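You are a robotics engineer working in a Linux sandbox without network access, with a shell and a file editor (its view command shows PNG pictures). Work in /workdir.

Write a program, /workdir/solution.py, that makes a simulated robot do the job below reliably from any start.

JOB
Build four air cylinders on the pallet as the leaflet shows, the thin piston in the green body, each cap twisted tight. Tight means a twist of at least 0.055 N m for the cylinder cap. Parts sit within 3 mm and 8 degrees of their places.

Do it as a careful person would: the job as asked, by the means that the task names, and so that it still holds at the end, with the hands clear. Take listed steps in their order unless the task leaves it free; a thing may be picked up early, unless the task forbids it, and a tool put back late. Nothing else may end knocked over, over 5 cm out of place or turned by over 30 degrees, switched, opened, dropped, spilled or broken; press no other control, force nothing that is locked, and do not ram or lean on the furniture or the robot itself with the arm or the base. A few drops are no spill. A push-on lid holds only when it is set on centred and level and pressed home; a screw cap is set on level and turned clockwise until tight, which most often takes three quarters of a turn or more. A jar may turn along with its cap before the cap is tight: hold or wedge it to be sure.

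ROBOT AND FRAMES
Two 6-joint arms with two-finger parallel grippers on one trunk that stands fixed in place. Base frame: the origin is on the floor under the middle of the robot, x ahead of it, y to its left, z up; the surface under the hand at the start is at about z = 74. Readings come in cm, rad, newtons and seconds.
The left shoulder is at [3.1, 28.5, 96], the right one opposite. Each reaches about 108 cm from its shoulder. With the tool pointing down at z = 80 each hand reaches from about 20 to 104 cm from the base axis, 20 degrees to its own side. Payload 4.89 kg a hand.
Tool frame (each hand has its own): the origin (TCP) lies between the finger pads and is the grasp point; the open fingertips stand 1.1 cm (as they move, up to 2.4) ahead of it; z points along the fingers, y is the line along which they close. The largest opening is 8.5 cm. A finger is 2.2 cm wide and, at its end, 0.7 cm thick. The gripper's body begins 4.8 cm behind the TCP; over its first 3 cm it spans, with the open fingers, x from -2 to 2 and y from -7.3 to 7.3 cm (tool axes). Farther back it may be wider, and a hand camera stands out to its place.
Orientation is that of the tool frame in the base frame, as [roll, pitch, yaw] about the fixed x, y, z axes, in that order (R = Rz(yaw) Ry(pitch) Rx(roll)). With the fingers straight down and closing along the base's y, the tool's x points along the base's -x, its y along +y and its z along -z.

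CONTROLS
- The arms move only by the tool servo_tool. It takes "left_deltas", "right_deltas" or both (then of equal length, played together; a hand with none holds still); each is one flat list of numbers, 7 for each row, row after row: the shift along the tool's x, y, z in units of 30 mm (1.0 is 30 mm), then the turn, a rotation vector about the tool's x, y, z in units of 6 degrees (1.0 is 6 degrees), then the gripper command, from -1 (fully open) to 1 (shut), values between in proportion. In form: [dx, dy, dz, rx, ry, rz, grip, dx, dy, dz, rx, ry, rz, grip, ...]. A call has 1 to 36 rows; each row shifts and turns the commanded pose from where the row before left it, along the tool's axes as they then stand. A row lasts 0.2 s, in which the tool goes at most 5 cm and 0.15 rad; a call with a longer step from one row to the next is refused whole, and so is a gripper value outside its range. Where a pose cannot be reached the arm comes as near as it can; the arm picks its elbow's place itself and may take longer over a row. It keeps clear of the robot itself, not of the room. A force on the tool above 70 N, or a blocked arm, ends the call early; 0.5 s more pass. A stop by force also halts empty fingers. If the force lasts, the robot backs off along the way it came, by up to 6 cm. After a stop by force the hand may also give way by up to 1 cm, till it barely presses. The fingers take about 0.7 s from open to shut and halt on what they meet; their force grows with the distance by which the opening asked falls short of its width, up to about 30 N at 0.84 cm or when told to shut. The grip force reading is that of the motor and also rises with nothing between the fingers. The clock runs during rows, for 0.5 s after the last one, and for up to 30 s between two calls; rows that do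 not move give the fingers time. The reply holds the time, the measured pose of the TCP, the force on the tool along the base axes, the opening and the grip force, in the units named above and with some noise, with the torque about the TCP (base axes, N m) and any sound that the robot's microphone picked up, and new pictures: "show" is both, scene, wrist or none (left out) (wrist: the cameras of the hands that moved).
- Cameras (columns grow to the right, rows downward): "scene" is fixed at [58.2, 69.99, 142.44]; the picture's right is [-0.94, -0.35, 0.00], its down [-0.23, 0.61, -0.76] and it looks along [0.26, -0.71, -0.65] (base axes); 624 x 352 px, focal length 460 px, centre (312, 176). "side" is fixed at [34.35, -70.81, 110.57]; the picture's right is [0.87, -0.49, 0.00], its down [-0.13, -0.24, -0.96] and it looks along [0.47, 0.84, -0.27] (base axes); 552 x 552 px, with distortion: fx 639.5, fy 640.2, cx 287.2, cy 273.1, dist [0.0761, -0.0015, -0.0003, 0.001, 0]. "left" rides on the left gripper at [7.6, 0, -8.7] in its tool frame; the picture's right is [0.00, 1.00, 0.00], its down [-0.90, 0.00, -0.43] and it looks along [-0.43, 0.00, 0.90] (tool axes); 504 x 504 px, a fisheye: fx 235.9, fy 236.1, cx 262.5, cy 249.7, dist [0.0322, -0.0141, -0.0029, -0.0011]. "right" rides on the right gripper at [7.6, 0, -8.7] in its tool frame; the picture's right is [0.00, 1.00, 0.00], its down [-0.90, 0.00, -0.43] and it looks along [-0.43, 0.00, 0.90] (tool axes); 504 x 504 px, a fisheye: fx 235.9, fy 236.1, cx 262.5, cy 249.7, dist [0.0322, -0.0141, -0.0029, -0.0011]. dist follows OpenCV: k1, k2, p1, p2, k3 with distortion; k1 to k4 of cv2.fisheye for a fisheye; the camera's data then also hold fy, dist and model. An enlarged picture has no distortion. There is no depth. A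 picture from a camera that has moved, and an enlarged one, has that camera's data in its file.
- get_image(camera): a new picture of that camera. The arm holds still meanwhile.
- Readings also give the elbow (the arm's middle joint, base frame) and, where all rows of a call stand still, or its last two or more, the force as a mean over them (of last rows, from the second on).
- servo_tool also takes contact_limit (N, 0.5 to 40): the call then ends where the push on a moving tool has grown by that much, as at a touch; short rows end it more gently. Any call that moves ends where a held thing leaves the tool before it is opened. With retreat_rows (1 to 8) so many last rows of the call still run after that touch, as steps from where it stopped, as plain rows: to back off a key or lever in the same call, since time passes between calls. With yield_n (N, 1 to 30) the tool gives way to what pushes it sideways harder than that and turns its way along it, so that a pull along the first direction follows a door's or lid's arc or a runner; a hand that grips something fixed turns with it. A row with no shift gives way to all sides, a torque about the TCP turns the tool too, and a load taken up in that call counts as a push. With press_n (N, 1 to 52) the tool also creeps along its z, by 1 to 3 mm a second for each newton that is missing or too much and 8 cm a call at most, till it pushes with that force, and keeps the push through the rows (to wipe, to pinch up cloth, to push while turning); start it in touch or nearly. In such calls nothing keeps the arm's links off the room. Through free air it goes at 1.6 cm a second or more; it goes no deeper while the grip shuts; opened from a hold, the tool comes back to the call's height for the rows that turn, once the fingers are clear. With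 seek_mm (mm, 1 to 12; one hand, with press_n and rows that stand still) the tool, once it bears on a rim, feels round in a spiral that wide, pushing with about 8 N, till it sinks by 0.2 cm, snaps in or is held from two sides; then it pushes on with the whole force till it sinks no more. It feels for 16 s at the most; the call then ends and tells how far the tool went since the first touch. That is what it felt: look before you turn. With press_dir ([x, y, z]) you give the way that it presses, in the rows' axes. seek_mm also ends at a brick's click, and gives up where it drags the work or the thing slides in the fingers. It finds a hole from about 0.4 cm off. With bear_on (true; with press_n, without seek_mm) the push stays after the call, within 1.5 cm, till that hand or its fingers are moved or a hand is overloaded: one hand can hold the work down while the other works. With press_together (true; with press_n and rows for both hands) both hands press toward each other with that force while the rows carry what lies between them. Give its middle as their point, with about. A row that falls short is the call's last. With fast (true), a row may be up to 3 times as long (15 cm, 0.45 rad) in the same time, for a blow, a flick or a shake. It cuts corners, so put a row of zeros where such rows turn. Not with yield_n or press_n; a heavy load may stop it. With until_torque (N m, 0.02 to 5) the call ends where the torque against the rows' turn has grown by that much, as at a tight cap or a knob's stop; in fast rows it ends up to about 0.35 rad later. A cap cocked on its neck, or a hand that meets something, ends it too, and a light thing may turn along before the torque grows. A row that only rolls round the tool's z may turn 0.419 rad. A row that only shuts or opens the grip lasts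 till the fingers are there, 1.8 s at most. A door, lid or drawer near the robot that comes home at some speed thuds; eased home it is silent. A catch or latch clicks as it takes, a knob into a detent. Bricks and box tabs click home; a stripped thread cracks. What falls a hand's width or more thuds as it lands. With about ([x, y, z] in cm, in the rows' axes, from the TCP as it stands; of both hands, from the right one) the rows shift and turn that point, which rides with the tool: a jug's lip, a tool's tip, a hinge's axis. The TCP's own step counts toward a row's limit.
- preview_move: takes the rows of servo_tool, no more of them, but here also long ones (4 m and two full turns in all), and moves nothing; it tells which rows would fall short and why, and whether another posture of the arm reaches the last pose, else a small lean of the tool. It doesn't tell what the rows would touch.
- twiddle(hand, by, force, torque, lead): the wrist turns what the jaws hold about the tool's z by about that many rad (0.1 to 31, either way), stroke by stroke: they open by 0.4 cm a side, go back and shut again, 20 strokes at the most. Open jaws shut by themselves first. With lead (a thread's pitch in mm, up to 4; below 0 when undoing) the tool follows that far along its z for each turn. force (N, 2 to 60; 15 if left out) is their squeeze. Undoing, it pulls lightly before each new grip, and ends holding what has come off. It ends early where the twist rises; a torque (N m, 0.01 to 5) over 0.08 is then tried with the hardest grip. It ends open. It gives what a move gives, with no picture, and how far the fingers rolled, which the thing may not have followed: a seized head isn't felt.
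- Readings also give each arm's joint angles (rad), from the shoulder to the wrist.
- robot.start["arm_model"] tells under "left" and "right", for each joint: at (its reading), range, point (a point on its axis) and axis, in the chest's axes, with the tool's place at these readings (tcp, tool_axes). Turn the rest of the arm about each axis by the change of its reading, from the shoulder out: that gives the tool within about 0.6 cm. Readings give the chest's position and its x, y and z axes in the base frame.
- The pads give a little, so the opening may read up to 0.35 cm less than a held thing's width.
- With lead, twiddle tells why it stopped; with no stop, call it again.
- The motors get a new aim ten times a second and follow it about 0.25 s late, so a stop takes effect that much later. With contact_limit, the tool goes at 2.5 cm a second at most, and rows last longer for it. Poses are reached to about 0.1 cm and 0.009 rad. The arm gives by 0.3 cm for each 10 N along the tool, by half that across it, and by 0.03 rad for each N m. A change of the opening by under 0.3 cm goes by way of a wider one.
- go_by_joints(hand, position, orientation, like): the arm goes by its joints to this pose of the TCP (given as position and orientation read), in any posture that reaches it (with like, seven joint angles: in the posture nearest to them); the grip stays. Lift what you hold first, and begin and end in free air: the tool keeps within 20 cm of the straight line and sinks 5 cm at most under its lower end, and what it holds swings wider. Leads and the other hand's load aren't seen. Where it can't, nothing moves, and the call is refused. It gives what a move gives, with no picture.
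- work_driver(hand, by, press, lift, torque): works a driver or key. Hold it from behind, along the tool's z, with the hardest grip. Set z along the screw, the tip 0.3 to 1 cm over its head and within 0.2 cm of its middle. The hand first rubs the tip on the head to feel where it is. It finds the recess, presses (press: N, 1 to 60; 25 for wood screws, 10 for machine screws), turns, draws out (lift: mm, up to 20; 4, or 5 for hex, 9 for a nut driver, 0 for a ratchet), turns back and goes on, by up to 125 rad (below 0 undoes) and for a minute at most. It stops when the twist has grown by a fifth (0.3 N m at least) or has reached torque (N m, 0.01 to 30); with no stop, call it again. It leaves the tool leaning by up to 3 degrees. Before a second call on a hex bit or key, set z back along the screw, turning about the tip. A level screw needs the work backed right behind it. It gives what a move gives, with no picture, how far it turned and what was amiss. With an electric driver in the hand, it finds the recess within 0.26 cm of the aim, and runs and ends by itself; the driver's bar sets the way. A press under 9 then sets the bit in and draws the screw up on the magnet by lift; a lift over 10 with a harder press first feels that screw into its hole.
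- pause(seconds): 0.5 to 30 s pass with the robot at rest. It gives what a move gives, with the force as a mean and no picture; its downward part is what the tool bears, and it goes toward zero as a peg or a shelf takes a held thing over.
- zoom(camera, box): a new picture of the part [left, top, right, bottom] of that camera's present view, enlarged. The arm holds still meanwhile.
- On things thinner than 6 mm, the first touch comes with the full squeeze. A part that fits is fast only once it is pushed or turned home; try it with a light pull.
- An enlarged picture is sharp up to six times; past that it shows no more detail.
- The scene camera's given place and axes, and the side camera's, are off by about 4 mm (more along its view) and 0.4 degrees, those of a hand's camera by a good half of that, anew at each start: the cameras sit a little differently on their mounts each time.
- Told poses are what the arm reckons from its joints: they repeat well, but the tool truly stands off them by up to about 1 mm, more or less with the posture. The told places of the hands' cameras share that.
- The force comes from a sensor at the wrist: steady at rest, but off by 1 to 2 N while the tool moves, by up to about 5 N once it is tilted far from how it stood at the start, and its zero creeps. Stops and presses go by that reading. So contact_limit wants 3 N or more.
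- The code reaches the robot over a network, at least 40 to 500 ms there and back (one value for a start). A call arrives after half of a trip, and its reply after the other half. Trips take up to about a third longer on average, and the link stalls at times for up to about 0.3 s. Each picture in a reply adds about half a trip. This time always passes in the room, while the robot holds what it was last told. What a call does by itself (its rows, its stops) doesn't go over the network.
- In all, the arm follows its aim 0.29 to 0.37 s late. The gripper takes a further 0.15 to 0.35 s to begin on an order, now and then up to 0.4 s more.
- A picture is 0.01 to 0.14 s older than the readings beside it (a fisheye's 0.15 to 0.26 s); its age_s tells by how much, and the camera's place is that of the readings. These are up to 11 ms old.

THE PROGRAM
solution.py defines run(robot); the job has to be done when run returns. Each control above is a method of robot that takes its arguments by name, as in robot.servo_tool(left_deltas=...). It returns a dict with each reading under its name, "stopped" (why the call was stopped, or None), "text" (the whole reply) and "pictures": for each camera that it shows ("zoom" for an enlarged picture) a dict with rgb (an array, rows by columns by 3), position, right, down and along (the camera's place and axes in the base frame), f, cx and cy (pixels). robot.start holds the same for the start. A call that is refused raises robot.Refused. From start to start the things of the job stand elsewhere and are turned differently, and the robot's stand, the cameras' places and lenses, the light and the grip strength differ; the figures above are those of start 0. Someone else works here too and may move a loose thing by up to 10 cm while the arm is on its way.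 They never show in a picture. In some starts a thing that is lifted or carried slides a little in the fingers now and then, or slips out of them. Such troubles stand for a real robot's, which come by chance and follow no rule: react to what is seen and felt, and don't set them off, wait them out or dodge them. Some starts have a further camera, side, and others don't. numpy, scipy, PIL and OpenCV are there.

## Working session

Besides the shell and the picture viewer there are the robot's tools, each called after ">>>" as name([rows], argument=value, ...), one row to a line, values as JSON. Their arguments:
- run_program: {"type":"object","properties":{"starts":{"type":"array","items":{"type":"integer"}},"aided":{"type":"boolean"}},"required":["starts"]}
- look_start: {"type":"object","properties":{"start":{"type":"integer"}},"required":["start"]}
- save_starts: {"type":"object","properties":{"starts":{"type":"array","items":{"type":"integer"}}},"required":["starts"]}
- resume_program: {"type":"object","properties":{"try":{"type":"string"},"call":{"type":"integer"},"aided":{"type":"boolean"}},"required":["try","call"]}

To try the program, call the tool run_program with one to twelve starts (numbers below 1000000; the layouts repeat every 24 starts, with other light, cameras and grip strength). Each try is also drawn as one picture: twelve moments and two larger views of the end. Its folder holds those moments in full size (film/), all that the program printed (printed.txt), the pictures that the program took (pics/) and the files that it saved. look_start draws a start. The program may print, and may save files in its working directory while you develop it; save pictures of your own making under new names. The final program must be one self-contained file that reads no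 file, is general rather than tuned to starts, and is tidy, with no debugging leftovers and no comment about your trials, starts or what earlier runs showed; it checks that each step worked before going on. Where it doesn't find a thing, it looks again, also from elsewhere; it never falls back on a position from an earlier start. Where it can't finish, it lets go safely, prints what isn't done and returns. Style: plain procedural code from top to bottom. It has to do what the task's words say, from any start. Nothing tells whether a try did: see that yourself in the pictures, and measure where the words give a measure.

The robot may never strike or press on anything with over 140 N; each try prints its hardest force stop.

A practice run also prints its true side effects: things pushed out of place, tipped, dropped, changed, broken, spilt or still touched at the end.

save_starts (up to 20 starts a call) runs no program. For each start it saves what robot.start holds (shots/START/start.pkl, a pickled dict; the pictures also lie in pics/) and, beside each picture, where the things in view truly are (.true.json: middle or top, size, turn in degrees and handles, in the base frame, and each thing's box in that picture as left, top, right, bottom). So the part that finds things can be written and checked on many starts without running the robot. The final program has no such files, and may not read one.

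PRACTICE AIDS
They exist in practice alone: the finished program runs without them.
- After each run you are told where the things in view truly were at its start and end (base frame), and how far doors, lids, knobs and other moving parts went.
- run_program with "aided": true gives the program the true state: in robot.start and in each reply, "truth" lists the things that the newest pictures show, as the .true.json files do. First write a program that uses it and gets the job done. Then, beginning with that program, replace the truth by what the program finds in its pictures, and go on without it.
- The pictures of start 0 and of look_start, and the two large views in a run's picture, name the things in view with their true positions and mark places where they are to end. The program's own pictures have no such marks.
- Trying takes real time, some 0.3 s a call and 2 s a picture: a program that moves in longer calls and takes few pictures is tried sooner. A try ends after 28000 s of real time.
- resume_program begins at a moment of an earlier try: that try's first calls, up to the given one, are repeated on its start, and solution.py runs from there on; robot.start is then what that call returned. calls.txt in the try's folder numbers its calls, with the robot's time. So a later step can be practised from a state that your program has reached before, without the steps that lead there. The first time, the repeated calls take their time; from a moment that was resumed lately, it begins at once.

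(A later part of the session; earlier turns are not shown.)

>>> run_program(starts=[106,252,253,254,255,256,257,258,259,260,261,262])

```text
start 106: the program ran to its end; ended at 1196 s after 549 calls; force stops 0; side effects: none; picture: runs/048_start106/film.png
truly, at the start (base frame, cm): assembly pallet middle [91.4, 9.0, 76.0], turned 179.0 degrees; wide-bore cylinder body middle [75.5, 2.6, 75.2], turned 130.0 degrees; wide piston middle [75.4, -3.6, 75.0], turned 167.0 degrees; coil spring middle [80.3, 18.8, 74.7], turned -126.0 degrees; narrow-bore cylinder body middle [90.3, 26.3, 75.1], turned -17.0 degrees; thin piston middle [73.1, 12.9, 75.0], turned 173.0 degrees; coil spring middle [103.4, -22.5, 74.7], turned 56.0 degrees; wide-bore cylinder body middle [79.2, 30.5, 75.2], turned 8.0 degrees; wide piston middle [95.1, 32.3, 75.0], turned 166.0 degrees; coil spring middle [85.3, 20.5, 74.7], turned 13.0 degrees; wide-bore cylinder body middle [103.7, 29.6, 75.2], turned 55.0 degrees; wide piston middle [88.7, -6.0, 75.0], turned -39.0 degrees; coil spring middle [75.9, -22.2, 74.7], turned -137.0 degrees; cylinder cap middle [79.1, -16.0, 74.4], turned 46.0 degrees; cylinder cap middle [69.5, -12.0, 74.4], turned 19.0 degrees; cylinder cap middle [86.5, -12.3, 74.4], turned -35.0 degrees
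truly, at the end (base frame, cm): assembly pallet middle [91.8, 9.0, 76.0], turned 179.0 degrees; wide-bore cylinder body middle [88.3, 3.3, 78.7], turned 108.0 degrees; wide piston middle [95.0, 14.7, 78.8], turned -68.0 degrees; coil spring middle [95.1, 14.7, 78.9], turned -162.0 degrees; narrow-bore cylinder body middle [94.9, 3.3, 78.6], turned -80.0 degrees; thin piston middle [94.9, 3.2, 78.8], turned 142.0 degrees; coil spring middle [88.4, 3.3, 78.9], turned 10.0 degrees; wide-bore cylinder body middle [88.4, 14.8, 78.7], turned -56.0 degrees; wide piston middle [88.5, 14.8, 78.8], turned 77.0 degrees; coil spring middle [88.5, 14.7, 78.9], turned 45.0 degrees; wide-bore cylinder body middle [95.0, 14.8, 78.7], turned 49.0 degrees; wide piston middle [88.4, 3.3, 78.8], turned -59.0 degrees; coil spring middle [95.0, 3.2, 78.9], turned -114.0 degrees; cylinder cap middle [88.3, 3.3, 80.0], turned 12.0 degrees; cylinder cap middle [88.4, 14.8, 80.0], turned -39.0 degrees; cylinder cap middle [95.0, 14.8, 80.0], turned -84.0 degrees
Trouble: the left hand did not arrive (stopped in row 13 (left hand): the held thing left the tool; the commanded pose is now the measured one).
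Trouble: the spring is not where it was.
Cylinder 1 (orange body): done.
Cylinder 2 (silver body): done.
Cylinder 3 (green body): done.
Cylinder 4 (orange body): done.

start 252: the program ran to its end; ended at 1046 s after 486 calls; force stops 0; side effects: none; picture: runs/048_start252/film.png
truly, at the start (base frame, cm): assembly pallet middle [89.9, -1.7, 76.0], turned 6.0 degrees; wide-bore cylinder body middle [78.4, -11.8, 75.2], turned 2.0 degrees; wide piston middle [70.5, 26.1, 75.0], turned 69.0 degrees; coil spring middle [79.7, 5.1, 74.7], turned 170.0 degrees; narrow-bore cylinder body middle [86.2, 19.5, 75.1], turned -113.0 degrees; thin piston middle [95.1, 27.5, 75.0], turned -5.0 degrees; coil spring middle [86.5, -24.7, 74.7], turned 92.0 degrees; wide-bore cylinder body middle [93.8, 12.7, 75.2], turned 59.0 degrees; wide piston middle [92.1, 21.1, 75.0], turned 147.0 degrees; coil spring middle [76.1, 12.9, 74.7], turned 160.0 degrees; wide-bore cylinder body middle [85.0, 12.2, 75.2], turned 10.0 degrees; wide piston middle [70.5, -8.2, 75.0], turned -50.0 degrees; coil spring middle [69.4, 5.5, 74.7], turned -126.0 degrees; cylinder cap middle [94.4, -29.4, 74.4], turned 146.0 degrees; cylinder cap middle [71.5, -30.9, 74.4], turned -78.0 degrees; cylinder cap middle [91.1, -17.1, 74.4], turned -26.0 degrees
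truly, at the end (base frame, cm): assembly pallet middle [90.1, -1.7, 76.0], turned 6.0 degrees; wide-bore cylinder body middle [87.4, -7.8, 78.7], turned -30.0 degrees; wide piston middle [92.7, 4.4, 78.8], turned 17.0 degrees; coil spring middle [93.9, -7.1, 78.9], turned 147.0 degrees; narrow-bore cylinder body middle [86.1, 3.7, 78.6], turned -162.0 degrees; thin piston middle [86.2, 3.8, 78.8], turned -120.0 degrees; coil spring middle [87.4, -7.8, 78.9], turned 61.0 degrees; wide-bore cylinder body middle [93.9, -7.1, 78.7], turned 75.0 degrees; wide piston middle [93.9, -7.2, 78.8], turned 121.0 degrees; coil spring middle [92.7, 4.4, 78.9], turned 144.0 degrees; wide-bore cylinder body middle [92.8, 4.3, 78.7], turned 12.0 degrees; wide piston middle [87.4, -7.9, 78.8], turned -64.0 degrees; coil spring middle [86.1, 3.7, 78.9], turned -173.0 degrees; cylinder cap middle [93.9, -7.1, 80.0], turned 92.0 degrees; cylinder cap middle [87.4, -7.8, 80.0], turned -136.0 degrees; cylinder cap middle [86.1, 3.7, 79.7], turned -120.0 degrees
Trouble: the wide piston is not where it was.
Cylinder 1 (orange body): done.
Cylinder 2 (silver body): done.
Cylinder 3 (green body): done.
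Cylinder 4 (orange body): done.

start 253: the program ran to its end; ended at 772 s after 448 calls; force stops 0; side effects: none; picture: runs/048_start253/film.png
truly, at the start (base frame, cm): assembly pallet middle [79.1, -2.9, 76.0], turned -7.0 degrees; wide-bore cylinder body middle [69.5, 11.9, 75.2], turned 118.0 degrees; wide piston middle [64.3, 3.4, 75.0], turned 88.0 degrees; coil spring middle [59.1, 22.8, 74.7], turned -25.0 degrees; narrow-bore cylinder body middle [81.1, 13.7, 75.1], turned 100.0 degrees; thin piston middle [81.2, -24.6, 75.0], turned 12.0 degrees; coil spring middle [61.8, -13.6, 74.7], turned 74.0 degrees; wide-bore cylinder body middle [61.9, -2.3, 75.2], turned -87.0 degrees; wide piston middle [72.4, 17.7, 75.0], turned 74.0 degrees; coil spring middle [68.4, -21.2, 74.7], turned -7.0 degrees; wide-bore cylinder body middle [81.9, 20.8, 75.2], turned 93.0 degrees; wide piston middle [69.9, 22.3, 75.0], turned 34.0 degrees; coil spring middle [68.0, -0.5, 74.7], turned 64.0 degrees; cylinder cap middle [78.3, -32.6, 74.4], turned -10.0 degrees; cylinder cap middle [64.2, -28.6, 74.4], turned 121.0 degrees; cylinder cap middle [81.4, -16.4, 74.4], turned -23.0 degrees
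truly, at the end (base frame, cm): assembly pallet middle [79.2, -2.8, 76.0], turned -7.0 degrees; wide-bore cylinder body middle [75.1, -8.2, 78.7], turned 79.0 degrees; wide piston middle [81.7, -9.0, 78.8], turned 36.0 degrees; coil spring middle [76.5, 3.2, 78.9], turned -60.0 degrees; narrow-bore cylinder body middle [76.5, 3.2, 78.6], turned 68.0 degrees; thin piston middle [76.5, 3.3, 78.8], turned -32.0 degrees; coil spring middle [75.2, -8.2, 78.9], turned 40.0 degrees; wide-bore cylinder body middle [81.7, -9.0, 78.7], turned -135.0 degrees; wide piston middle [75.1, -8.2, 78.8], turned 33.0 degrees; coil spring middle [81.7, -9.1, 78.9], turned -61.0 degrees; wide-bore cylinder body middle [83.1, 2.4, 78.7], turned 61.0 degrees; wide piston middle [83.0, 2.4, 78.8], turned 4.0 degrees; coil spring middle [83.1, 2.4, 78.9], turned 28.0 degrees; cylinder cap middle [81.7, -9.0, 80.0], turned -86.0 degrees; cylinder cap middle [75.1, -8.2, 80.0], turned 57.0 degrees; cylinder cap middle [83.1, 2.4, 80.0], turned -145.0 degrees
Trouble: the cap is not where it was.
Cylinder 1 (orange body): done.
Cylinder 2 (silver body): done.
Cylinder 3 (green body): done.
Cylinder 4 (orange body): done.

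start 254: the program ran to its end; ended at 1222 s after 506 calls; force stops 0; side effects: none; picture: runs/048_start254/film.png
truly, at the start (base frame, cm): assembly pallet middle [91.1, 2.7, 76.0], turned -3.0 degrees; wide-bore cylinder body middle [75.0, 24.5, 75.2], turned -179.0 degrees; wide piston middle [95.6, 23.0, 75.0], turned -104.0 degrees; coil spring middle [87.2, -28.9, 74.7], turned -178.0 degrees; narrow-bore cylinder body middle [89.4, 20.2, 75.1], turned -115.0 degrees; thin piston middle [81.0, 13.0, 75.0], turned 148.0 degrees; coil spring middle [78.7, -11.1, 74.7], turned -98.0 degrees; wide-bore cylinder body middle [84.2, 30.8, 75.2], turned -36.0 degrees; wide piston middle [78.8, 2.4, 75.0], turned -1.0 degrees; coil spring middle [69.2, -23.4, 74.7], turned -114.0 degrees; wide-bore cylinder body middle [95.4, 29.3, 75.2], turned 53.0 degrees; wide piston middle [73.4, 2.5, 75.0], turned -8.0 degrees; coil spring middle [84.0, -9.9, 74.7], turned -67.0 degrees; cylinder cap middle [71.7, 8.6, 74.4], turned -177.0 degrees; cylinder cap middle [84.2, -20.2, 74.4], turned 52.0 degrees; cylinder cap middle [73.9, -9.9, 74.4], turned -9.0 degrees
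truly, at the end (base frame, cm): assembly pallet middle [91.3, 2.7, 76.0], turned -3.0 degrees; wide-bore cylinder body middle [87.7, -2.8, 78.7], turned 159.0 degrees; wide piston middle [94.9, 8.2, 78.8], turned -143.0 degrees; coil spring middle [94.3, -3.1, 78.9], turned -165.0 degrees; narrow-bore cylinder body middle [88.3, 8.6, 78.6], turned -153.0 degrees; thin piston middle [88.2, 8.7, 78.8], turned 105.0 degrees; coil spring middle [94.9, 8.2, 78.9], turned -130.0 degrees; wide-bore cylinder body middle [94.3, -3.2, 78.7], turned -175.0 degrees; wide piston middle [94.3, -3.2, 78.8], turned -4.0 degrees; coil spring middle [87.7, -2.8, 78.9], turned -118.0 degrees; wide-bore cylinder body middle [94.9, 8.2, 78.7], turned 27.0 degrees; wide piston middle [87.6, -2.8, 78.8], turned -4.0 degrees; coil spring middle [88.3, 8.6, 78.9], turned -118.0 degrees; cylinder cap middle [88.3, 8.6, 79.7], turned 118.0 degrees; cylinder cap middle [87.7, -2.8, 80.0], turned -13.0 degrees; cylinder cap middle [94.9, 8.2, 80.0], turned -75.0 degrees
Trouble: the orange body is not where it was.
Trouble: the right hand did not arrive (off its aim).
Trouble: the cap did not come tight.
Cylinder 1 (orange body): done.
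Cylinder 2 (silver body): done.
Cylinder 3 (green body): done.
Cylinder 4 (orange body): done.

start 255: the program ran to its end; ended at 1023 s after 487 calls; force stops 0; side effects: none; picture: runs/048_start255/film.png
truly, at the start (base frame, cm): assembly pallet middle [85.3, 9.4, 76.0], turned -10.0 degrees; wide-bore cylinder body middle [69.0, 5.1, 75.2], turned -59.0 degrees; wide piston middle [84.7, 34.6, 75.0], turned 100.0 degrees; coil spring middle [66.2, 10.9, 74.7], turned 87.0 degrees; narrow-bore cylinder body middle [79.2, 31.2, 75.1], turned -127.0 degrees; thin piston middle [69.8, 18.3, 75.0], turned 36.0 degrees; coil spring middle [81.3, -12.6, 74.7], turned -8.0 degrees; wide-bore cylinder body middle [68.3, 28.2, 75.2], turned 105.0 degrees; wide piston middle [71.7, 22.4, 75.0], turned 57.0 degrees; coil spring middle [79.3, 23.3, 74.7], turned 48.0 degrees; wide-bore cylinder body middle [86.2, 28.3, 75.2], turned -11.0 degrees; wide piston middle [72.3, 35.5, 75.0], turned 48.0 degrees; coil spring middle [87.0, -10.7, 74.7], turned 123.0 degrees; cylinder cap middle [70.2, -6.9, 74.4], turned 29.0 degrees; cylinder cap middle [80.6, -5.5, 74.4], turned -143.0 degrees; cylinder cap middle [80.4, -21.9, 74.4], turned 101.0 degrees
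truly, at the end (base frame, cm): assembly pallet middle [85.4, 9.4, 76.0], turned -11.0 degrees; wide-bore cylinder body middle [81.1, 4.3, 78.7], turned -149.0 degrees; wide piston middle [81.1, 4.4, 78.8], turned 16.0 degrees; coil spring middle [89.7, 14.5, 78.9], turned 52.0 degrees; narrow-bore cylinder body middle [83.2, 15.7, 78.6], turned 158.0 degrees; thin piston middle [83.2, 15.7, 78.8], turned -73.0 degrees; coil spring middle [87.6, 3.0, 78.9], turned -47.0 degrees; wide-bore cylinder body middle [87.6, 3.1, 78.7], turned 65.0 degrees; wide piston middle [87.6, 3.2, 78.8], turned 17.0 degrees; coil spring middle [83.2, 15.6, 78.9], turned -8.0 degrees; wide-bore cylinder body middle [89.7, 14.5, 78.7], turned -41.0 degrees; wide piston middle [89.7, 14.6, 78.8], turned -25.0 degrees; coil spring middle [81.2, 4.5, 78.9], turned 30.0 degrees; cylinder cap middle [89.7, 14.5, 80.0], turned -27.0 degrees; cylinder cap middle [83.2, 15.7, 79.7], turned 72.0 degrees; cylinder cap middle [87.6, 3.1, 80.0], turned 150.0 degrees
Trouble: the cap did not come tight.
Trouble: the cap did not come tight.
Cylinder 1 (orange body): done.
Cylinder 2 (silver body): done.
Cylinder 3 (green body): done.
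Cylinder 4 (orange body): done.

start 256: the program ran to its end; ended at 813 s after 452 calls; force stops 0; side effects: none; picture: runs/048_start256/film.png
truly, at the start (base frame, cm): assembly pallet middle [89.0, 4.3, 76.0], turned -10.0 degrees; wide-bore cylinder body middle [76.5, 12.2, 75.2], turned 4.0 degrees; wide piston middle [79.8, 20.5, 75.0], turned 75.0 degrees; coil spring middle [82.7, -9.4, 74.7], turned -96.0 degrees; narrow-bore cylinder body middle [88.9, 31.6, 75.1], turned -12.0 degrees; thin piston middle [71.9, -10.0, 75.0], turned -126.0 degrees; coil spring middle [79.2, -8.7, 74.7], turned -133.0 degrees; wide-bore cylinder body middle [80.9, 25.8, 75.2], turned 18.0 degrees; wide piston middle [73.4, 19.8, 75.0], turned -141.0 degrees; coil spring middle [70.5, 4.4, 74.7], turned -162.0 degrees; wide-bore cylinder body middle [92.5, 24.4, 75.2], turned 127.0 degrees; wide piston middle [85.1, 17.7, 75.0], turned 90.0 degrees; coil spring middle [80.7, -21.6, 74.7], turned -75.0 degrees; cylinder cap middle [77.1, 3.7, 74.4], turned -98.0 degrees; cylinder cap middle [90.3, -17.4, 74.4], turned 173.0 degrees; cylinder cap middle [99.5, -25.0, 74.4], turned -165.0 degrees
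truly, at the end (base frame, cm): assembly pallet middle [89.4, 4.3, 76.0], turned -11.0 degrees; wide-bore cylinder body middle [85.1, -0.7, 78.7], turned -74.0 degrees; wide piston middle [93.5, 9.3, 78.8], turned 50.0 degrees; coil spring middle [85.3, -0.8, 78.9], turned -180.0 degrees; narrow-bore cylinder body middle [87.2, 10.5, 78.6], turned -97.0 degrees; thin piston middle [87.2, 10.5, 78.8], turned -159.0 degrees; coil spring middle [93.4, 9.2, 78.9], turned -128.0 degrees; wide-bore cylinder body middle [91.5, -2.1, 78.7], turned -64.0 degrees; wide piston middle [85.2, -0.7, 78.8], turned 136.0 degrees; coil spring middle [87.3, 10.5, 78.9], turned 163.0 degrees; wide-bore cylinder body middle [93.6, 9.3, 78.7], turned 108.0 degrees; wide piston middle [91.5, -2.0, 78.8], turned 76.0 degrees; coil spring middle [91.6, -1.9, 78.9], turned -100.0 degrees; cylinder cap middle [87.2, 10.5, 79.7], turned -156.0 degrees; cylinder cap middle [85.1, -0.7, 80.0], turned 65.0 degrees; cylinder cap middle [91.5, -2.1, 80.0], turned 123.0 degrees
Trouble: the cap did not come tight.
Cylinder 1 (orange body): done.
Cylinder 2 (silver body): done.
Cylinder 3 (green body): done.
Cylinder 4 (orange body): done.

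start 257: the program ran to its end; ended at 1050 s after 509 calls; force stops 0; side effects: none; picture: runs/048_start257/film.png
truly, at the start (base frame, cm): assembly pallet middle [88.5, 13.0, 76.0], turned 0.0 degrees; wide-bore cylinder body middle [77.9, 37.3, 75.2], turned -65.0 degrees; wide piston middle [76.3, 16.7, 75.0], turned -100.0 degrees; coil spring middle [85.9, 32.8, 74.7], turned 58.0 degrees; narrow-bore cylinder body middle [103.4, 41.7, 75.1], turned 54.0 degrees; thin piston middle [77.0, 9.6, 75.0], turned 4.0 degrees; coil spring middle [74.2, 28.1, 74.7], turned 90.0 degrees; wide-bore cylinder body middle [88.7, 27.4, 75.2], turned 69.0 degrees; wide piston middle [70.2, 24.4, 75.0], turned -113.0 degrees; coil spring middle [75.9, -6.0, 74.7], turned 171.0 degrees; wide-bore cylinder body middle [79.6, 27.4, 75.2], turned -83.0 degrees; wide piston middle [75.1, 4.9, 75.0], turned 105.0 degrees; coil spring middle [73.6, -12.2, 74.7], turned 133.0 degrees; cylinder cap middle [76.7, -0.8, 74.4], turned -114.0 degrees; cylinder cap middle [80.4, -11.3, 74.4], turned -5.0 degrees; cylinder cap middle [84.9, -4.4, 74.4], turned -57.0 degrees
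truly, at the end (base frame, cm): assembly pallet middle [88.6, 13.0, 76.0], turned 0.0 degrees; wide-bore cylinder body middle [91.9, 18.7, 78.7], turned -104.0 degrees; wide piston middle [91.9, 7.3, 78.8], turned -152.0 degrees; coil spring middle [92.0, 18.7, 78.9], turned 16.0 degrees; narrow-bore cylinder body middle [85.3, 18.7, 78.6], turned 20.0 degrees; thin piston middle [85.3, 18.7, 78.8], turned -31.0 degrees; coil spring middle [85.2, 18.7, 78.9], turned 62.0 degrees; wide-bore cylinder body middle [91.9, 7.2, 78.7], turned 68.0 degrees; wide piston middle [92.0, 18.8, 78.8], turned -148.0 degrees; coil spring middle [91.9, 7.2, 78.9], turned 48.0 degrees; wide-bore cylinder body middle [85.3, 7.3, 78.7], turned -113.0 degrees; wide piston middle [85.3, 7.2, 78.8], turned 78.0 degrees; coil spring middle [85.3, 7.2, 78.9], turned 100.0 degrees; cylinder cap middle [91.9, 18.7, 80.0], turned 180.0 degrees; cylinder cap middle [85.3, 7.3, 80.0], turned -26.0 degrees; cylinder cap middle [85.3, 18.7, 79.7], turned -114.0 degrees
Trouble: the green body does not sit right in the fingers.
Trouble: the left hand did not arrive (stopped in row 10 (left hand): the held thing left the tool; the commanded pose is now the measured one).
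Cylinder 1 (orange body): done.
Cylinder 2 (silver body): done.
Cylinder 3 (green body): done.
Cylinder 4 (orange body): done.

start 258: the program ran to its end; ended at 1639 s after 786 calls; force stops 0; side effects: none; picture: runs/048_start258/film.png
truly, at the start (base frame, cm): assembly pallet middle [88.0, 1.9, 76.0], turned 4.0 degrees; wide-bore cylinder body middle [107.2, 20.6, 75.2], turned 70.0 degrees; wide piston middle [78.1, 10.0, 75.0], turned 125.0 degrees; coil spring middle [92.1, -32.2, 74.7], turned -10.0 degrees; narrow-bore cylinder body middle [73.3, 25.0, 75.1], turned -159.0 degrees; thin piston middle [86.0, -11.8, 75.0], turned 43.0 degrees; coil spring middle [83.7, 22.0, 74.7], turned -88.0 degrees; wide-bore cylinder body middle [88.7, 19.0, 75.2], turned -166.0 degrees; wide piston middle [73.6, 4.1, 75.0], turned 109.0 degrees; coil spring middle [90.1, -15.9, 74.7], turned -91.0 degrees; wide-bore cylinder body middle [82.3, 17.1, 75.2], turned -173.0 degrees; wide piston middle [69.4, 7.8, 75.0], turned 139.0 degrees; coil spring middle [71.3, -20.2, 74.7], turned 50.0 degrees; cylinder cap middle [88.2, -21.6, 74.4], turned -170.0 degrees; cylinder cap middle [81.7, -21.7, 74.4], turned -2.0 degrees; cylinder cap middle [76.3, -28.7, 74.4], turned -125.0 degrees
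truly, at the end (base frame, cm): assembly pallet middle [88.7, 1.2, 76.0], turned 5.0 degrees; wide-bore cylinder body middle [72.6, 0.2, 75.2], turned 110.0 degrees; wide piston middle [91.3, 7.2, 78.8], turned 51.0 degrees; coil spring middle [72.7, 0.2, 75.5], turned -33.0 degrees; narrow-bore cylinder body middle [84.9, 6.6, 78.6], turned 162.0 degrees; thin piston middle [84.9, 6.6, 78.8], turned -28.0 degrees; wide-bore cylinder body middle [92.4, -4.2, 78.7], turned 112.0 degrees; wide piston middle [72.5, 0.2, 75.3], turned 119.0 degrees; coil spring middle [85.0, 6.6, 78.9], turned -131.0 degrees; wide-bore cylinder body middle [91.4, 7.2, 78.7], turned 101.0 degrees; wide piston middle [92.3, -4.2, 78.8], turned 130.0 degrees; coil spring middle [92.2, -4.1, 78.9], turned 33.0 degrees; cylinder cap middle [84.9, 6.6, 79.7], turned 141.0 degrees; cylinder cap middle [92.4, -4.2, 80.0], turned -40.0 degrees; cylinder cap middle [72.6, 0.2, 76.5], turned -101.0 degrees; cylinder cap middle [91.4, 7.2, 80.0], turned -53.0 degrees
Trouble: the right hand did not arrive (stopped in row 10 (right hand): the held thing left the tool; the commanded pose is now the measured one).
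Trouble: the cap did not come tight.
Trouble: the pocket is not where it was.
Trouble: the pocket is not where it was.
Trouble: the pocket is not where it was.
Trouble: the pocket is not where it was.
Trouble: the pocket is not where it was.
Trouble: the pocket is not where it was.
Trouble: the pocket is not where it was.
Trouble: the pocket is not where it was.
Cylinder 1 (orange body): done.
Cylinder 2 (silver body): done.
Cylinder 3 (green body): done.
Cylinder 4 (orange body): not done: cap, tightening.

start 259: the program ran to its end; ended at 757 s after 430 calls; force stops 0; side effects: none; picture: runs/048_start259/film.png
truly, at the start (base frame, cm): assembly pallet middle [89.8, 10.5, 76.0], turned -8.0 degrees; wide-bore cylinder body middle [72.0, -4.4, 75.2], turned -50.0 degrees; wide piston middle [74.8, 19.3, 75.0], turned -149.0 degrees; coil spring middle [74.6, -19.3, 74.7], turned -172.0 degrees; narrow-bore cylinder body middle [81.7, 37.5, 75.1], turned 113.0 degrees; thin piston middle [90.6, -9.6, 75.0], turned -180.0 degrees; coil spring middle [79.3, 18.0, 74.7], turned 148.0 degrees; wide-bore cylinder body middle [94.0, 25.1, 75.2], turned -122.0 degrees; wide piston middle [81.7, 27.3, 75.0], turned -159.0 degrees; coil spring middle [95.8, -5.3, 74.7], turned 17.0 degrees; wide-bore cylinder body middle [67.9, 23.7, 75.2], turned 116.0 degrees; wide piston middle [78.0, -3.7, 75.0], turned 169.0 degrees; coil spring middle [80.4, -21.3, 74.7], turned -81.0 degrees; cylinder cap middle [80.1, -12.3, 74.4], turned 69.0 degrees; cylinder cap middle [77.8, 8.3, 74.4], turned 92.0 degrees; cylinder cap middle [86.8, -16.3, 74.4], turned 13.0 degrees
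truly, at the end (base frame, cm): assembly pallet middle [89.9, 10.5, 76.0], turned -8.0 degrees; wide-bore cylinder body middle [85.8, 5.3, 78.7], turned -99.0 degrees; wide piston middle [85.7, 5.3, 78.8], turned 169.0 degrees; coil spring middle [85.6, 5.4, 78.9], turned 169.0 degrees; narrow-bore cylinder body middle [87.4, 16.6, 78.6], turned 22.0 degrees; thin piston middle [87.4, 16.6, 78.8], turned 157.0 degrees; coil spring middle [87.5, 16.6, 78.9], turned 117.0 degrees; wide-bore cylinder body middle [92.3, 4.3, 78.7], turned -150.0 degrees; wide piston middle [94.0, 15.6, 78.8], turned 174.0 degrees; coil spring middle [94.0, 15.6, 78.9], turned -21.0 degrees; wide-bore cylinder body middle [94.0, 15.7, 78.7], turned 85.0 degrees; wide piston middle [92.3, 4.3, 78.8], turned 142.0 degrees; coil spring middle [92.4, 4.3, 78.9], turned -9.0 degrees; cylinder cap middle [94.0, 15.7, 80.0], turned -3.0 degrees; cylinder cap middle [87.4, 16.6, 79.7], turned 36.0 degrees; cylinder cap middle [85.8, 5.3, 80.0], turned -36.0 degrees
Cylinder 1 (orange body): done.
Cylinder 2 (silver body): done.
Cylinder 3 (green body): done.
Cylinder 4 (orange body): done.

start 260: the program ran to its end; ended at 1176 s after 491 calls; force stops 0; side effects: none; picture: runs/048_start260/film.png
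truly, at the start (base frame, cm): assembly pallet middle [90.6, 2.5, 76.0], turned -2.0 degrees; wide-bore cylinder body middle [86.1, -20.2, 75.2], turned -116.0 degrees; wide piston middle [72.9, 2.1, 75.0], turned -7.0 degrees; coil spring middle [75.2, -25.1, 74.7], turned -90.0 degrees; narrow-bore cylinder body middle [94.7, 23.2, 75.1], turned 17.0 degrees; thin piston middle [89.2, 25.8, 75.0], turned 34.0 degrees; coil spring middle [88.7, -13.0, 74.7], turned 109.0 degrees; wide-bore cylinder body middle [72.6, -7.1, 75.2], turned 104.0 degrees; wide piston middle [72.7, 21.4, 75.0], turned 107.0 degrees; coil spring middle [67.2, -12.6, 74.7], turned 100.0 degrees; wide-bore cylinder body middle [78.3, 19.4, 75.2], turned 179.0 degrees; wide piston middle [81.2, 26.4, 75.0], turned -4.0 degrees; coil spring middle [92.1, -21.3, 74.7], turned -4.0 degrees; cylinder cap middle [75.3, -17.3, 74.4], turned 141.0 degrees; cylinder cap middle [73.6, 11.9, 74.4], turned 40.0 degrees; cylinder cap middle [81.9, -10.3, 74.4], turned 6.0 degrees
truly, at the end (base frame, cm): assembly pallet middle [91.2, 2.7, 76.0], turned -5.0 degrees; wide-bore cylinder body middle [87.5, -2.8, 78.7], turned -141.0 degrees; wide piston middle [94.0, -3.3, 78.8], turned -31.0 degrees; coil spring middle [94.1, -3.5, 78.9], turned -120.0 degrees; narrow-bore cylinder body middle [88.4, 8.6, 78.6], turned -15.0 degrees; thin piston middle [88.4, 8.5, 78.8], turned 4.0 degrees; coil spring middle [94.9, 8.1, 78.9], turned 78.0 degrees; wide-bore cylinder body middle [94.0, -3.4, 78.7], turned 70.0 degrees; wide piston middle [87.5, -2.7, 78.8], turned 82.0 degrees; coil spring middle [88.4, 8.5, 78.9], turned 71.0 degrees; wide-bore cylinder body middle [94.9, 8.1, 78.7], turned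 152.0 degrees; wide piston middle [94.8, 8.1, 78.8], turned -25.0 degrees; coil spring middle [87.6, -2.7, 78.9], turned -38.0 degrees; cylinder cap middle [87.5, -2.8, 80.0], turned 75.0 degrees; cylinder cap middle [88.4, 8.6, 79.7], turned -26.0 degrees; cylinder cap middle [94.9, 8.1, 80.0], turned -62.0 degrees
Trouble: the right hand did not arrive (stopped in row 11 (right hand): the held thing left the tool; the commanded pose is now the measured one).
Cylinder 1 (orange body): done.
Cylinder 2 (silver body): done.
Cylinder 3 (green body): done.
Cylinder 4 (orange body): done.

start 261: the program ran to its end; ended at 741 s after 429 calls; force stops 0; side effects: none; picture: runs/048_start261/film.png
truly, at the start (base frame, cm): assembly pallet middle [90.1, 13.1, 76.0], turned 4.0 degrees; wide-bore cylinder body middle [77.1, 30.7, 75.2], turned 81.0 degrees; wide piston middle [71.5, 41.6, 75.0], turned -8.0 degrees; coil spring middle [79.0, 35.8, 74.7], turned 158.0 degrees; narrow-bore cylinder body middle [90.6, 35.0, 75.1], turned -92.0 degrees; thin piston middle [95.4, 35.7, 75.0], turned -126.0 degrees; coil spring middle [83.3, -6.0, 74.7], turned 33.0 degrees; wide-bore cylinder body middle [78.8, 4.0, 75.2], turned 23.0 degrees; wide piston middle [84.9, 29.9, 75.0], turned 101.0 degrees; coil spring middle [75.5, 20.8, 74.7], turned 55.0 degrees; wide-bore cylinder body middle [68.8, 31.5, 75.2], turned -166.0 degrees; wide piston middle [94.9, -4.0, 75.0], turned 54.0 degrees; coil spring middle [79.3, 11.7, 74.7], turned -139.0 degrees; cylinder cap middle [72.6, 14.0, 74.4], turned -41.0 degrees; cylinder cap middle [71.2, -18.1, 74.4], turned -44.0 degrees; cylinder cap middle [92.8, -15.3, 74.4], turned -17.0 degrees
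truly, at the end (base frame, cm): assembly pallet middle [90.2, 13.0, 76.0], turned 4.0 degrees; wide-bore cylinder body middle [87.2, 7.1, 78.7], turned 23.0 degrees; wide piston middle [93.0, 19.0, 78.8], turned -85.0 degrees; narrow-bore cylinder body middle [86.4, 18.6, 78.6], turned -113.0 degrees; thin piston middle [86.4, 18.6, 78.8], turned -146.0 degrees; coil spring middle [87.3, 7.0, 78.9], turned -13.0 degrees; wide-bore cylinder body middle [93.8, 7.6, 78.7], turned -2.0 degrees; wide piston middle [93.8, 7.6, 78.8], turned 84.0 degrees; coil spring middle [86.3, 18.5, 78.9], turned 37.0 degrees; wide-bore cylinder body middle [93.0, 19.0, 78.7], turned 174.0 degrees; wide piston middle [87.3, 7.1, 78.8], turned -14.0 degrees; coil spring middle [93.9, 7.6, 78.9], turned -170.0 degrees; cylinder cap middle [93.0, 19.0, 80.0], turned -86.0 degrees; cylinder cap middle [87.2, 7.1, 80.0], turned -118.0 degrees; cylinder cap middle [93.8, 7.6, 80.0], turned -84.0 degrees; cylinder cap middle [86.4, 18.6, 79.7], turned -84.0 degrees
Cylinder 1 (orange body): done.
Cylinder 2 (silver body): done.
Cylinder 3 (green body): done.
Cylinder 4 (orange body): done.

start 262: the program ran to its end; ended at 752 s after 419 calls; force stops 0; side effects: none; picture: runs/048_start262/film.png
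truly, at the start (base frame, cm): assembly pallet middle [85.9, 2.6, 76.0], turned -3.0 degrees; wide-bore cylinder body middle [72.5, 23.8, 75.2], turned 70.0 degrees; wide piston middle [91.5, 22.1, 75.0], turned 137.0 degrees; coil spring middle [67.4, 28.1, 74.7], turned 88.0 degrees; narrow-bore cylinder body middle [66.7, 16.1, 75.1], turned -2.0 degrees; thin piston middle [87.5, 15.0, 75.0], turned -48.0 degrees; coil spring middle [90.9, -27.2, 74.7], turned -155.0 degrees; wide-bore cylinder body middle [80.5, 16.9, 75.2], turned -114.0 degrees; wide piston middle [68.9, 8.7, 75.0], turned 99.0 degrees; coil spring middle [75.0, 3.6, 74.7], turned -76.0 degrees; wide-bore cylinder body middle [81.6, 29.1, 75.2], turned 97.0 degrees; wide piston middle [89.6, -11.8, 75.0], turned -20.0 degrees; coil spring middle [71.3, 0.4, 74.7], turned -112.0 degrees; cylinder cap middle [80.3, -24.5, 74.4], turned 178.0 degrees; cylinder cap middle [69.8, -5.4, 74.4], turned -93.0 degrees; cylinder cap middle [84.3, -17.3, 74.4], turned -155.0 degrees
truly, at the end (base frame, cm): assembly pallet middle [86.0, 2.6, 76.0], turned -4.0 degrees; wide-bore cylinder body middle [82.3, -3.0, 78.7], turned 39.0 degrees; wide piston middle [89.6, 8.1, 78.8], turned 102.0 degrees; coil spring middle [83.0, 8.5, 78.9], turned 56.0 degrees; narrow-bore cylinder body middle [83.1, 8.5, 78.6], turned -33.0 degrees; thin piston middle [83.0, 8.5, 78.8], turned -139.0 degrees; coil spring middle [89.0, -3.5, 78.9], turned 177.0 degrees; wide-bore cylinder body middle [88.9, -3.5, 78.7], turned -119.0 degrees; wide piston middle [82.4, -3.0, 78.8], turned 81.0 degrees; coil spring middle [89.7, 8.1, 78.9], turned -120.0 degrees; wide-bore cylinder body middle [89.6, 8.1, 78.7], turned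 56.0 degrees; wide piston middle [88.9, -3.5, 78.8], turned -47.0 degrees; coil spring middle [82.4, -3.0, 78.9], turned -141.0 degrees; cylinder cap middle [88.9, -3.5, 80.0], turned -139.0 degrees; cylinder cap middle [83.1, 8.5, 79.7], turned -149.0 degrees; cylinder cap middle [89.6, 8.1, 80.0], turned 164.0 degrees
Cylinder 1 (orange body): done.
Cylinder 2 (silver body): done.
Cylinder 3 (green body): done.
Cylinder 4 (orange body): done.
```

```bash
cd /workdir; grep -n "Trouble\|^ADD cap\|ADD cap" runs/048_start258/log.txt | cut -c1-200; awk '/ADD cap/{c++} c>=4' runs/048_start258/log.txt | head -120 | cut -c1-260
```

```text
88:Trouble: the right hand did not arrive (stopped in row 10 (right hand): the held thing left the tool; the commanded pose is now the measured one).
151:ADD cap [ 78.  -14.8] -> [90.9  7.5] room 1.5 left tilt 5.0 yaws 0 -5 via None t 650.9
174:Trouble: the cap did not come tight.
190:ADD cap [ 88.3 -21.6] -> [84.4  6.9] room 1.5 right tilt 7.5 yaws 0 25 via None t 790.7
213:ADD cap [ 81.7 -21.7] -> [91.9 -4.1] room 1.5 right tilt 10.0 yaws 0 35 via None t 868.7
237:ADD cap [ 76.4 -28.6] -> [85.3 -4.6] room 1.5 right tilt 0.0 yaws -25 10 via None t 937.8
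248:Trouble: the pocket is not where it was.
257:ADD cap [72.3  0.4] -> [85.7 -4.9] room 1.5 right tilt 0.0 yaws 0 10 via None t 1049.9
262:Trouble: the pocket is not where it was.
271:ADD cap [72.6  0.2] -> [85.7 -4.8] room 1.5 right tilt 0.0 yaws 0 10 via None t 1140.7
276:Trouble: the pocket is not where it was.
285:ADD cap [72.6  0.2] -> [85.7 -4.8] room 1.5 right tilt 0.0 yaws 0 10 via None t 1231.0
290:Trouble: the pocket is not where it was.
299:ADD cap [72.5  0.2] -> [85.8 -4.8] room 1.5 right tilt 0.0 yaws 0 10 via None t 1321.3
304:Trouble: the pocket is not where it was.
313:ADD cap [72.6  0.2] -> [85.8 -4.9] room 1.5 right tilt 0.0 yaws 0 10 via None t 1411.1
318:Trouble: the pocket is not where it was.
327:ADD cap [72.6  0.2] -> [85.7 -4.8] room 1.5 right tilt 0.0 yaws 0 10 via None t 1500.3
332:Trouble: the pocket is not where it was.
341:ADD cap [72.6  0.2] -> [85.7 -4.8] room 1.5 right tilt 0.0 yaws 0 10 via None t 1590.4
346:Trouble: the pocket is not where it was.
ADD cap [ 76.4 -28.6] -> [85.3 -4.6] room 1.5 right tilt 0.0 yaws -25 10 via None t 937.8
#119   see cap [ 76.357 -28.696  74.063] 0.78
#120   see cap [ 76.366 -28.677  74.09 ] 0.76
  gap 3.92 4.0 41.5
#121   held [-0.257 -0.032  0.014] [-0.8 -0.2] 0.56 gap 3.92  mouth [ 0.227 -0.015  0.003] 0.93
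#122   held [ 0.004 -0.003 -0.002] [-1.2 -0.2] 0.63 gap 3.92  mouth [0.026 0.012 0.   ] 0.90
  miss [0.004 0.033 0.202]  miss [0.007 0.053 0.182]  miss [-0.05   0.009  0.142]
  sunk [-0.06   0.009  0.302] [-0.7 -1.7  1. ]
  sought {'press_n': 4} [-0.06   0.029  0.282] [-0.7 -1.4  3.6] right joints allow a turn about the tool's z of: [2.793, -3.142]
  sought {'press_n': 7, 'seek_mm': 3} [ 0.167 -0.405 -0.002] [-2.9  0.7  7.4] right joints allow a turn about the tool's z of: [2.793, -3.142] | the right tool went since the first touch: [0.18, -0.43, -0.3]
#123   held [ 0.02   0.005 -0.053] [-1.7 -0.4] 0.64 gap 3.92  mouth [-0.002 -0.083 -0.   ] 0.31
Trouble: the pocket is not where it was.
#124 t 987.0 [85.78 -4.64 84.26]
  set down [72.108  0.442 76.436] 3.92
overview (38, 14, -10, -32) 0
pallet [88.548  1.177 78.04 ] 0.82
parts
hover [85.7 -4.9 79.9] 1.5 0 right 0
#133   seated [-0.483 -0.191 -0.13 ] [ 0. -0.] 0.06
#134 #135 #136   ribs 0.017EXAMINE cap [72.2 -0.4 74. ] [72.33  0.43 76.62] [ 0.01 -0.05  1.  ] 0.82
ADD cap [72.3  0.4] -> [85.7 -4.9] room 1.5 right tilt 0.0 yaws 0 10 via None t 1049.9
#137   see cap [72.317  0.427 76.212] 0.79
#138   see cap [72.328  0.433 76.213] 0.78
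  gap 3.92 4.0 41.1
#139   held [-0.007  0.013 -0.029] [ 0.4 -0.3] 0.63 gap 3.92  mouth [0.531 0.215 0.   ] 0.23
Trouble: the pocket is not where it was.
#140 t 1080.3 [85.72 -4.82 85.91]
  set down [72.588  0.215 76.208] 3.92
overview (38, 14, -10, -32) 0
pallet [88.556  1.193 78.04 ] 0.82
parts
hover [85.7 -4.8 79.9] 1.5 0 right 0
#149   seated [-0.466 -0.713  0.009] [ 0. -0.] 0.06
#150 #151 #152   ribs 0.017EXAMINE cap [72.5 -0.6 74. ] [72.62  0.23 76.58] [-0.  0.  1.] 0.88
ADD cap [72.6  0.2] -> [85.7 -4.8] room 1.5 right tilt 0.0 yaws 0 10 via None t 1140.7
#153   see cap [72.607  0.228 76.198] 0.79
#154   see cap [72.618  0.255 76.208] 0.78
  gap 3.92 4.0 33.9
#155   held [0.01  0.016 0.029] [ 0.  -0.3] 0.63 gap 3.92  mouth [0.639 0.134 0.   ] 0.22
Trouble: the pocket is not where it was.
#156 t 1170.5 [85.82 -4.88 86.02]
  set down [72.603  0.205 76.21 ] 3.92
overview (38, 14, -10, -32) 0
pallet [88.546  1.214 78.04 ] 0.82
parts
hover [85.7 -4.8 79.9] 1.5 0 right 0
#165   seated [-0.596 -0.223 -0.052] [ 0.2 -0.1] 0.08
#166 #167 #168   ribs 0.017EXAMINE cap [72.5 -0.6 74. ] [72.61  0.2  76.62] [-0.   -0.02  1.  ] 0.86
ADD cap [72.6  0.2] -> [85.7 -4.8] room 1.5 right tilt 0.0 yaws 0 10 via None t 1231.0
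#169   see cap [72.615  0.203 76.202] 0.78
#170   see cap [72.62   0.175 76.216] 0.78
  gap 3.92 4.0 35.7
#171   held [-0.009  0.013 -0.029] [ 0.4 -0.1] 0.65 gap 3.92  mouth [0.562 0.165 0.   ] 0.21
Trouble: the pocket is not where it was.
#172 t 1260.6 [85.77 -4.79 86.  ]
  set down [72.604  0.198 76.216] 3.92
overview (38, 14, -10, -32) 0
pallet [88.571  1.208 78.04 ] 0.79
parts
hover [85.8 -4.8 79.9] 1.5 0 right 0
#181   seated [-0.377 -0.501 -0.08 ] [0.2 0. ] 0.04
#182 #183 #184   ribs 0.015EXAMINE cap [72.4 -0.8 74. ] [72.51  0.18 76.63] [-0.  0.  1.] 0.86
ADD cap [72.5  0.2] -> [85.8 -4.8] room 1.5 right tilt 0.0 yaws 0 10 via None t 1321.3
#185   see cap [72.519  0.178 76.226] 0.79
#186   see cap [72.507  0.166 76.21 ] 0.79
  gap 3.92 4.0 34.5
#187   held [-0.009  0.011 -0.03 ] [ 0.2 -0.1] 0.65 gap 3.92  mouth [0.581 0.184 0.   ] 0.19
Trouble: the pocket is not where it was.
#188 t 1350.3 [85.8  -4.79 85.95]
  set down [72.618  0.217 76.213] 3.92
overview (38, 14, -10, -32) 0
pallet [88.565  1.169 78.04 ] 0.80
parts
hover [85.8 -4.9 79.9] 1.5 0 right 0
#197   seated [-0.507 -0.538  0.06 ] [-0.2 -0. ] 0.07
#198 #199 #200   ribs 0.017EXAMINE cap [72.5 -0.6 74. ] [72.62  0.21 76.6 ] [ 0. -0.  1.] 0.88
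ADD cap [72.6  0.2] -> [85.8 -4.9] room 1.5 right tilt 0.0 yaws 0 10 via None t 1411.1
#201   see cap [72.634  0.225 76.206] 0.79
#202   see cap [72.598  0.22  76.235] 0.80
  gap 3.92 4.0 33.4
#203   held [0.037 0.02  0.004] [ 0.  -0.1] 0.63 gap 3.92  mouth [0.587 0.123 0.   ] 0.22
Trouble: the pocket is not where it was.
#204 t 1439.6 [85.75 -4.85 85.95]
  set down [72.613  0.12  76.226] 3.92
overview (38, 14, -10, -32) 0
pallet [88.537  1.211 78.04 ] 0.80
parts
hover [85.7 -4.8 79.9] 1.5 0 right 0
#213   seated [-0.514 -0.191 -0.017] [ 0.  -0.1] 0.08
#214 #215 #216   ribs 0.018EXAMINE cap [72.5 -0.6 74. ] [72.61  0.16 76.61] [ 0.   -0.01  1.  ] 0.89
ADD cap [72.6  0.2] -> [85.7 -4.8] room 1.5 right tilt 0.0 yaws 0 10 via None t 1500.3
#217   see cap [72.62   0.13  76.202] 0.79
#218   see cap [72.602  0.154 76.206] 0.79
  gap 3.92 4.0 35.7
#219   held [-0.011  0.009 -0.013] [ 0.5 -0.1] 0.65 gap 3.92  mouth [0.503 0.105 0.   ] 0.22
Trouble: the pocket is not where it was.
#220 t 1530.1 [85.76 -4.85 85.97]
  set down [72.542  0.212 76.213] 3.92
overview (38, 14, -10, -32) 0
pallet [88.551  1.2   78.04 ] 0.81
parts
hover [85.7 -4.8 79.9] 1.5 0 right 0
#229   seated [-0.48  -0.513  0.053] [-0.1 -0. ] 0.07
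#230 #231 #232   ribs 0.016EXAMINE cap [72.5 -0.6 74. ] [72.57  0.24 76.58] [-0.01 -0.01  1.  ] 0.89
ADD cap [72.6  0.2] -> [85.7 -4.8] room 1.5 right tilt 0.0 yaws 0 10 via None t 1590.4
#233   see cap [72.575  0.226 76.192] 0.78
#234   see cap [72.579  0.226 76.217] 0.79
  gap 3.92 4.0 35.2
#235   held [-0.02   0.01   0.008] [0.2 0.2] 0.63 gap 3.92  mouth [0.477 0.188 0.   ] 0.21
Trouble: the pocket is not where it was.
#236 t 1620.6 [85.65 -4.81 86.  ]
#237
  set down [72.615  0.179 76.223] 3.92
Cylinder 1 (orange body): done.
Cylinder 2 (silver body): done.
Cylinder 3 (green body): done.
Cylinder 4 (orange body): not done: cap, tightening.
```

```bash
cd /workdir && sed -n 145,247p runs/048_start258/log.txt | cut -c1-220 | grep -v "bear"; cat dev/show.py; python3 dev/show.py 3 0.8 048_start258:119,120,121,122,123,133
```

```text
#85   held [-0.025  0.009  0.041] [0.6 0.1] 0.74 gap 1.48  mouth [0.005 0.003 0.009] 0.91
#86   held [-0.01   0.004  0.02 ] [ 0.7 -0. ] 0.69 gap 1.48  mouth [0.016 0.007 0.004] 0.86
  miss [ 0.     0.033 -0.023]  miss [ 0.    -0.017  0.077]
  sunk [-0.01  -0.007 -0.873] [-0.7 -0.3  1. ]
#87   seated [-0.02   0.003  0.063] [-0.1 -0. ] 0.73
  top 0.60
ADD cap [ 78.  -14.8] -> [90.9  7.5] room 1.5 left tilt 5.0 yaws 0 -5 via None t 650.9
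#88   see cap [ 78.017 -14.801  74.049] 0.80
#89   see cap [ 78.013 -14.819  74.049] 0.80
  gap 3.92 4.0 36.0
#90   held [ 0.033 -0.003  0.002] [-0.4 -0. ] 0.73 gap 3.92  mouth [-0.015 -0.04   0.002] 0.91
#91   held [0.001 0.002 0.003] [-0.6 -0. ] 0.70 gap 3.92  mouth [ 0.009  0.005 -0.005] 0.83
  miss [ 0.02  -0.016  0.011]
  sunk [ 0.05  -0.006 -0.339] [ 0.   0.6 -0.1]
#92   seated [ 0.043 -0.051  0.09 ] [0.1 0. ] 0.79
hover [91.   7.4 80.4] 1.5 30 left 10
#93   seated [ 0.006 -0.004  0.065] [-0.  0.] 0.79
  zero [-0.067  0.733 -0.4    0.001] touch [ 0.037 -0.021  0.046]
  twists [-0.009 -0.013  0.049  0.081  0.109  0.099  0.153  0.11 ]
Trouble: the cap did not come tight.
#94 t 724.9 [91.52  7.1  86.34]
overview (38, 14, -10, -32) 0
pallet [88.143  1.418 78.04 ] 0.86
parts cap(82,-22) cap(88,-22) cap(76,-29)
hover [91.   7.4 80.4] 1.5 30 left 10
#103   seated [-0.021 -0.009  0.05 ] [0.  0.1] 0.81
  zero [ 0.2    0.867 -0.533  0.002] touch [0.062 0.022 0.037]
  twists [-0.003 -0.003  0.006  0.143  0.121  0.111]
#104   seated [ 0.049 -0.001  0.023] [-0. -0.] 0.79
ADD cap [ 88.3 -21.6] -> [84.4  6.9] room 1.5 right tilt 7.5 yaws 0 25 via None t 790.7
#105   see cap [ 88.232 -21.599  74.075] 0.82
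#106   see cap [ 88.24  -21.623  74.085] 0.81
  gap 3.92 4.0 33.7
#107   held [-0.011 -0.003  0.04 ] [-0.7 -0.4] 0.61 gap 3.92  mouth [ 0.185 -0.106  0.008] 0.85
#108   held [-0.006  0.005  0.002] [-0.6 -0.5] 0.72 gap 3.92  mouth [0.02  0.002 0.005] 0.77
  miss [-0.061  0.026  0.009]  miss [ 0.069  0.026 -0.051]  miss [ 0.049  0.016 -0.001]
  sunk [ 0.029  0.016 -0.231] [-0.5 -0.3  0. ]
#109   seated [0.017 0.016 0.128] [ 0.1 -0.1] 0.78
hover [84.6  6.8 80.1] 1.5 30 left 0
#110   seated [-0.032  0.044  0.076] [ 0.1 -0. ] 0.76
  zero [-0.533  0.6   -0.9    0.009] touch [-0.046 -0.048  0.04 ]
  twists [-0.013 -0.006 -0.015  0.018  0.12   0.209  0.099]
#111   seated [-0.119  0.043  0.021] [0.2 0. ] 0.76
ADD cap [ 81.7 -21.7] -> [91.9 -4.1] room 1.5 right tilt 10.0 yaws 0 35 via None t 868.7
#112   see cap [ 81.685 -21.678  74.076] 0.82
#113   see cap [ 81.678 -21.671  74.089] 0.81
  gap 4.0 4.0 35.3
#114   held [0.032 0.041 0.03 ] [-0.6 -0.1] 0.78 gap 4.0  mouth [ 0.029 -0.058  0.012] 0.89
#115   held [-0.001 -0.001  0.003] [-0.6 -0.1] 0.74 gap 4.0  mouth [ 0.039 -0.025 -0.001] 0.84
  miss [-0.083 -0.029 -0.025]  miss [0.017 0.021 0.025]
  sunk [ 0.047  0.032 -0.235] [-0.7 -0.7  0.3]
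#116   seated [0.102 0.011 0.13 ] [-0.1 -0. ] 0.82
hover [92.1 -4.2 80.4] 1.5 40 right 15
#117   seated [ 0.004 -0.008  0.107] [-0.1 -0.1] 0.81
  zero [-0.3   -0.433 -1.167  0.069] touch [-0.059 -0.026  0.119]
  twists [-0.032 -0.046 -0.018 -0.001  0.008  0.093  0.103  0.061]
#118   seated [-0.044  0.039  0.11 ] [-0.1 -0.1] 0.81
ADD cap [ 76.4 -28.6] -> [85.3 -4.6] room 1.5 right tilt 0.0 yaws -25 10 via None t 937.8
#119   see cap [ 76.357 -28.696  74.063] 0.78
#120   see cap [ 76.366 -28.677  74.09 ] 0.76
  gap 3.92 4.0 41.5
#121   held [-0.257 -0.032  0.014] [-0.8 -0.2] 0.56 gap 3.92  mouth [ 0.227 -0.015  0.003] 0.93
#122   held [ 0.004 -0.003 -0.002] [-1.2 -0.2] 0.63 gap 3.92  mouth [0.026 0.012 0.   ] 0.90
  miss [0.004 0.033 0.202]  miss [0.007 0.053 0.182]  miss [-0.05   0.009  0.142]
  sunk [-0.06   0.009  0.302] [-0.7 -1.7  1. ]
  sought {'press_n': 4} [-0.06   0.029  0.282] [-0.7 -1.4  3.6] right joints allow a turn about the tool's z of: [2.793, -3.142]
  sought {'press_n': 7, 'seek_mm': 3} [ 0.167 -0.405 -0.002] [-2.9  0.7  7.4] right joints allow a turn about the tool's z of: [2.793, -3.142] | the right tool went since the first touch: [0.18, -0.43, -0.3]
#123   held [ 0.02   0.005 -0.053] [-1.7 -0.4] 0.64 gap 3.92  mouth [-0.002 -0.083 -0.   ] 0.31
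"""show.py cols scale run:n,n,... : montage of saved views"""
from off import *
from PIL import ImageDraw
ims=[]
for a in sys.argv[3:]:
    r,ns=a.split(":"); d=sorted(glob.glob(f"/workdir/runs/{r}*"))[-1]
    for n in ns.split(","):
        f=glob.glob(f"{d}/{int(n):03d}_*")[0]; im=pil(ld(f)) if f.endswith("pkl") else Image.open(f).convert("RGB")
        ImageDraw.Draw(im).text((4,4),f"{r[-3:]} {n}",fill=(255,0,0),font_size=22); ims.append(im)
mont(ims,"/workdir/m.png",int(sys.argv[1]),float(sys.argv[2]))
```

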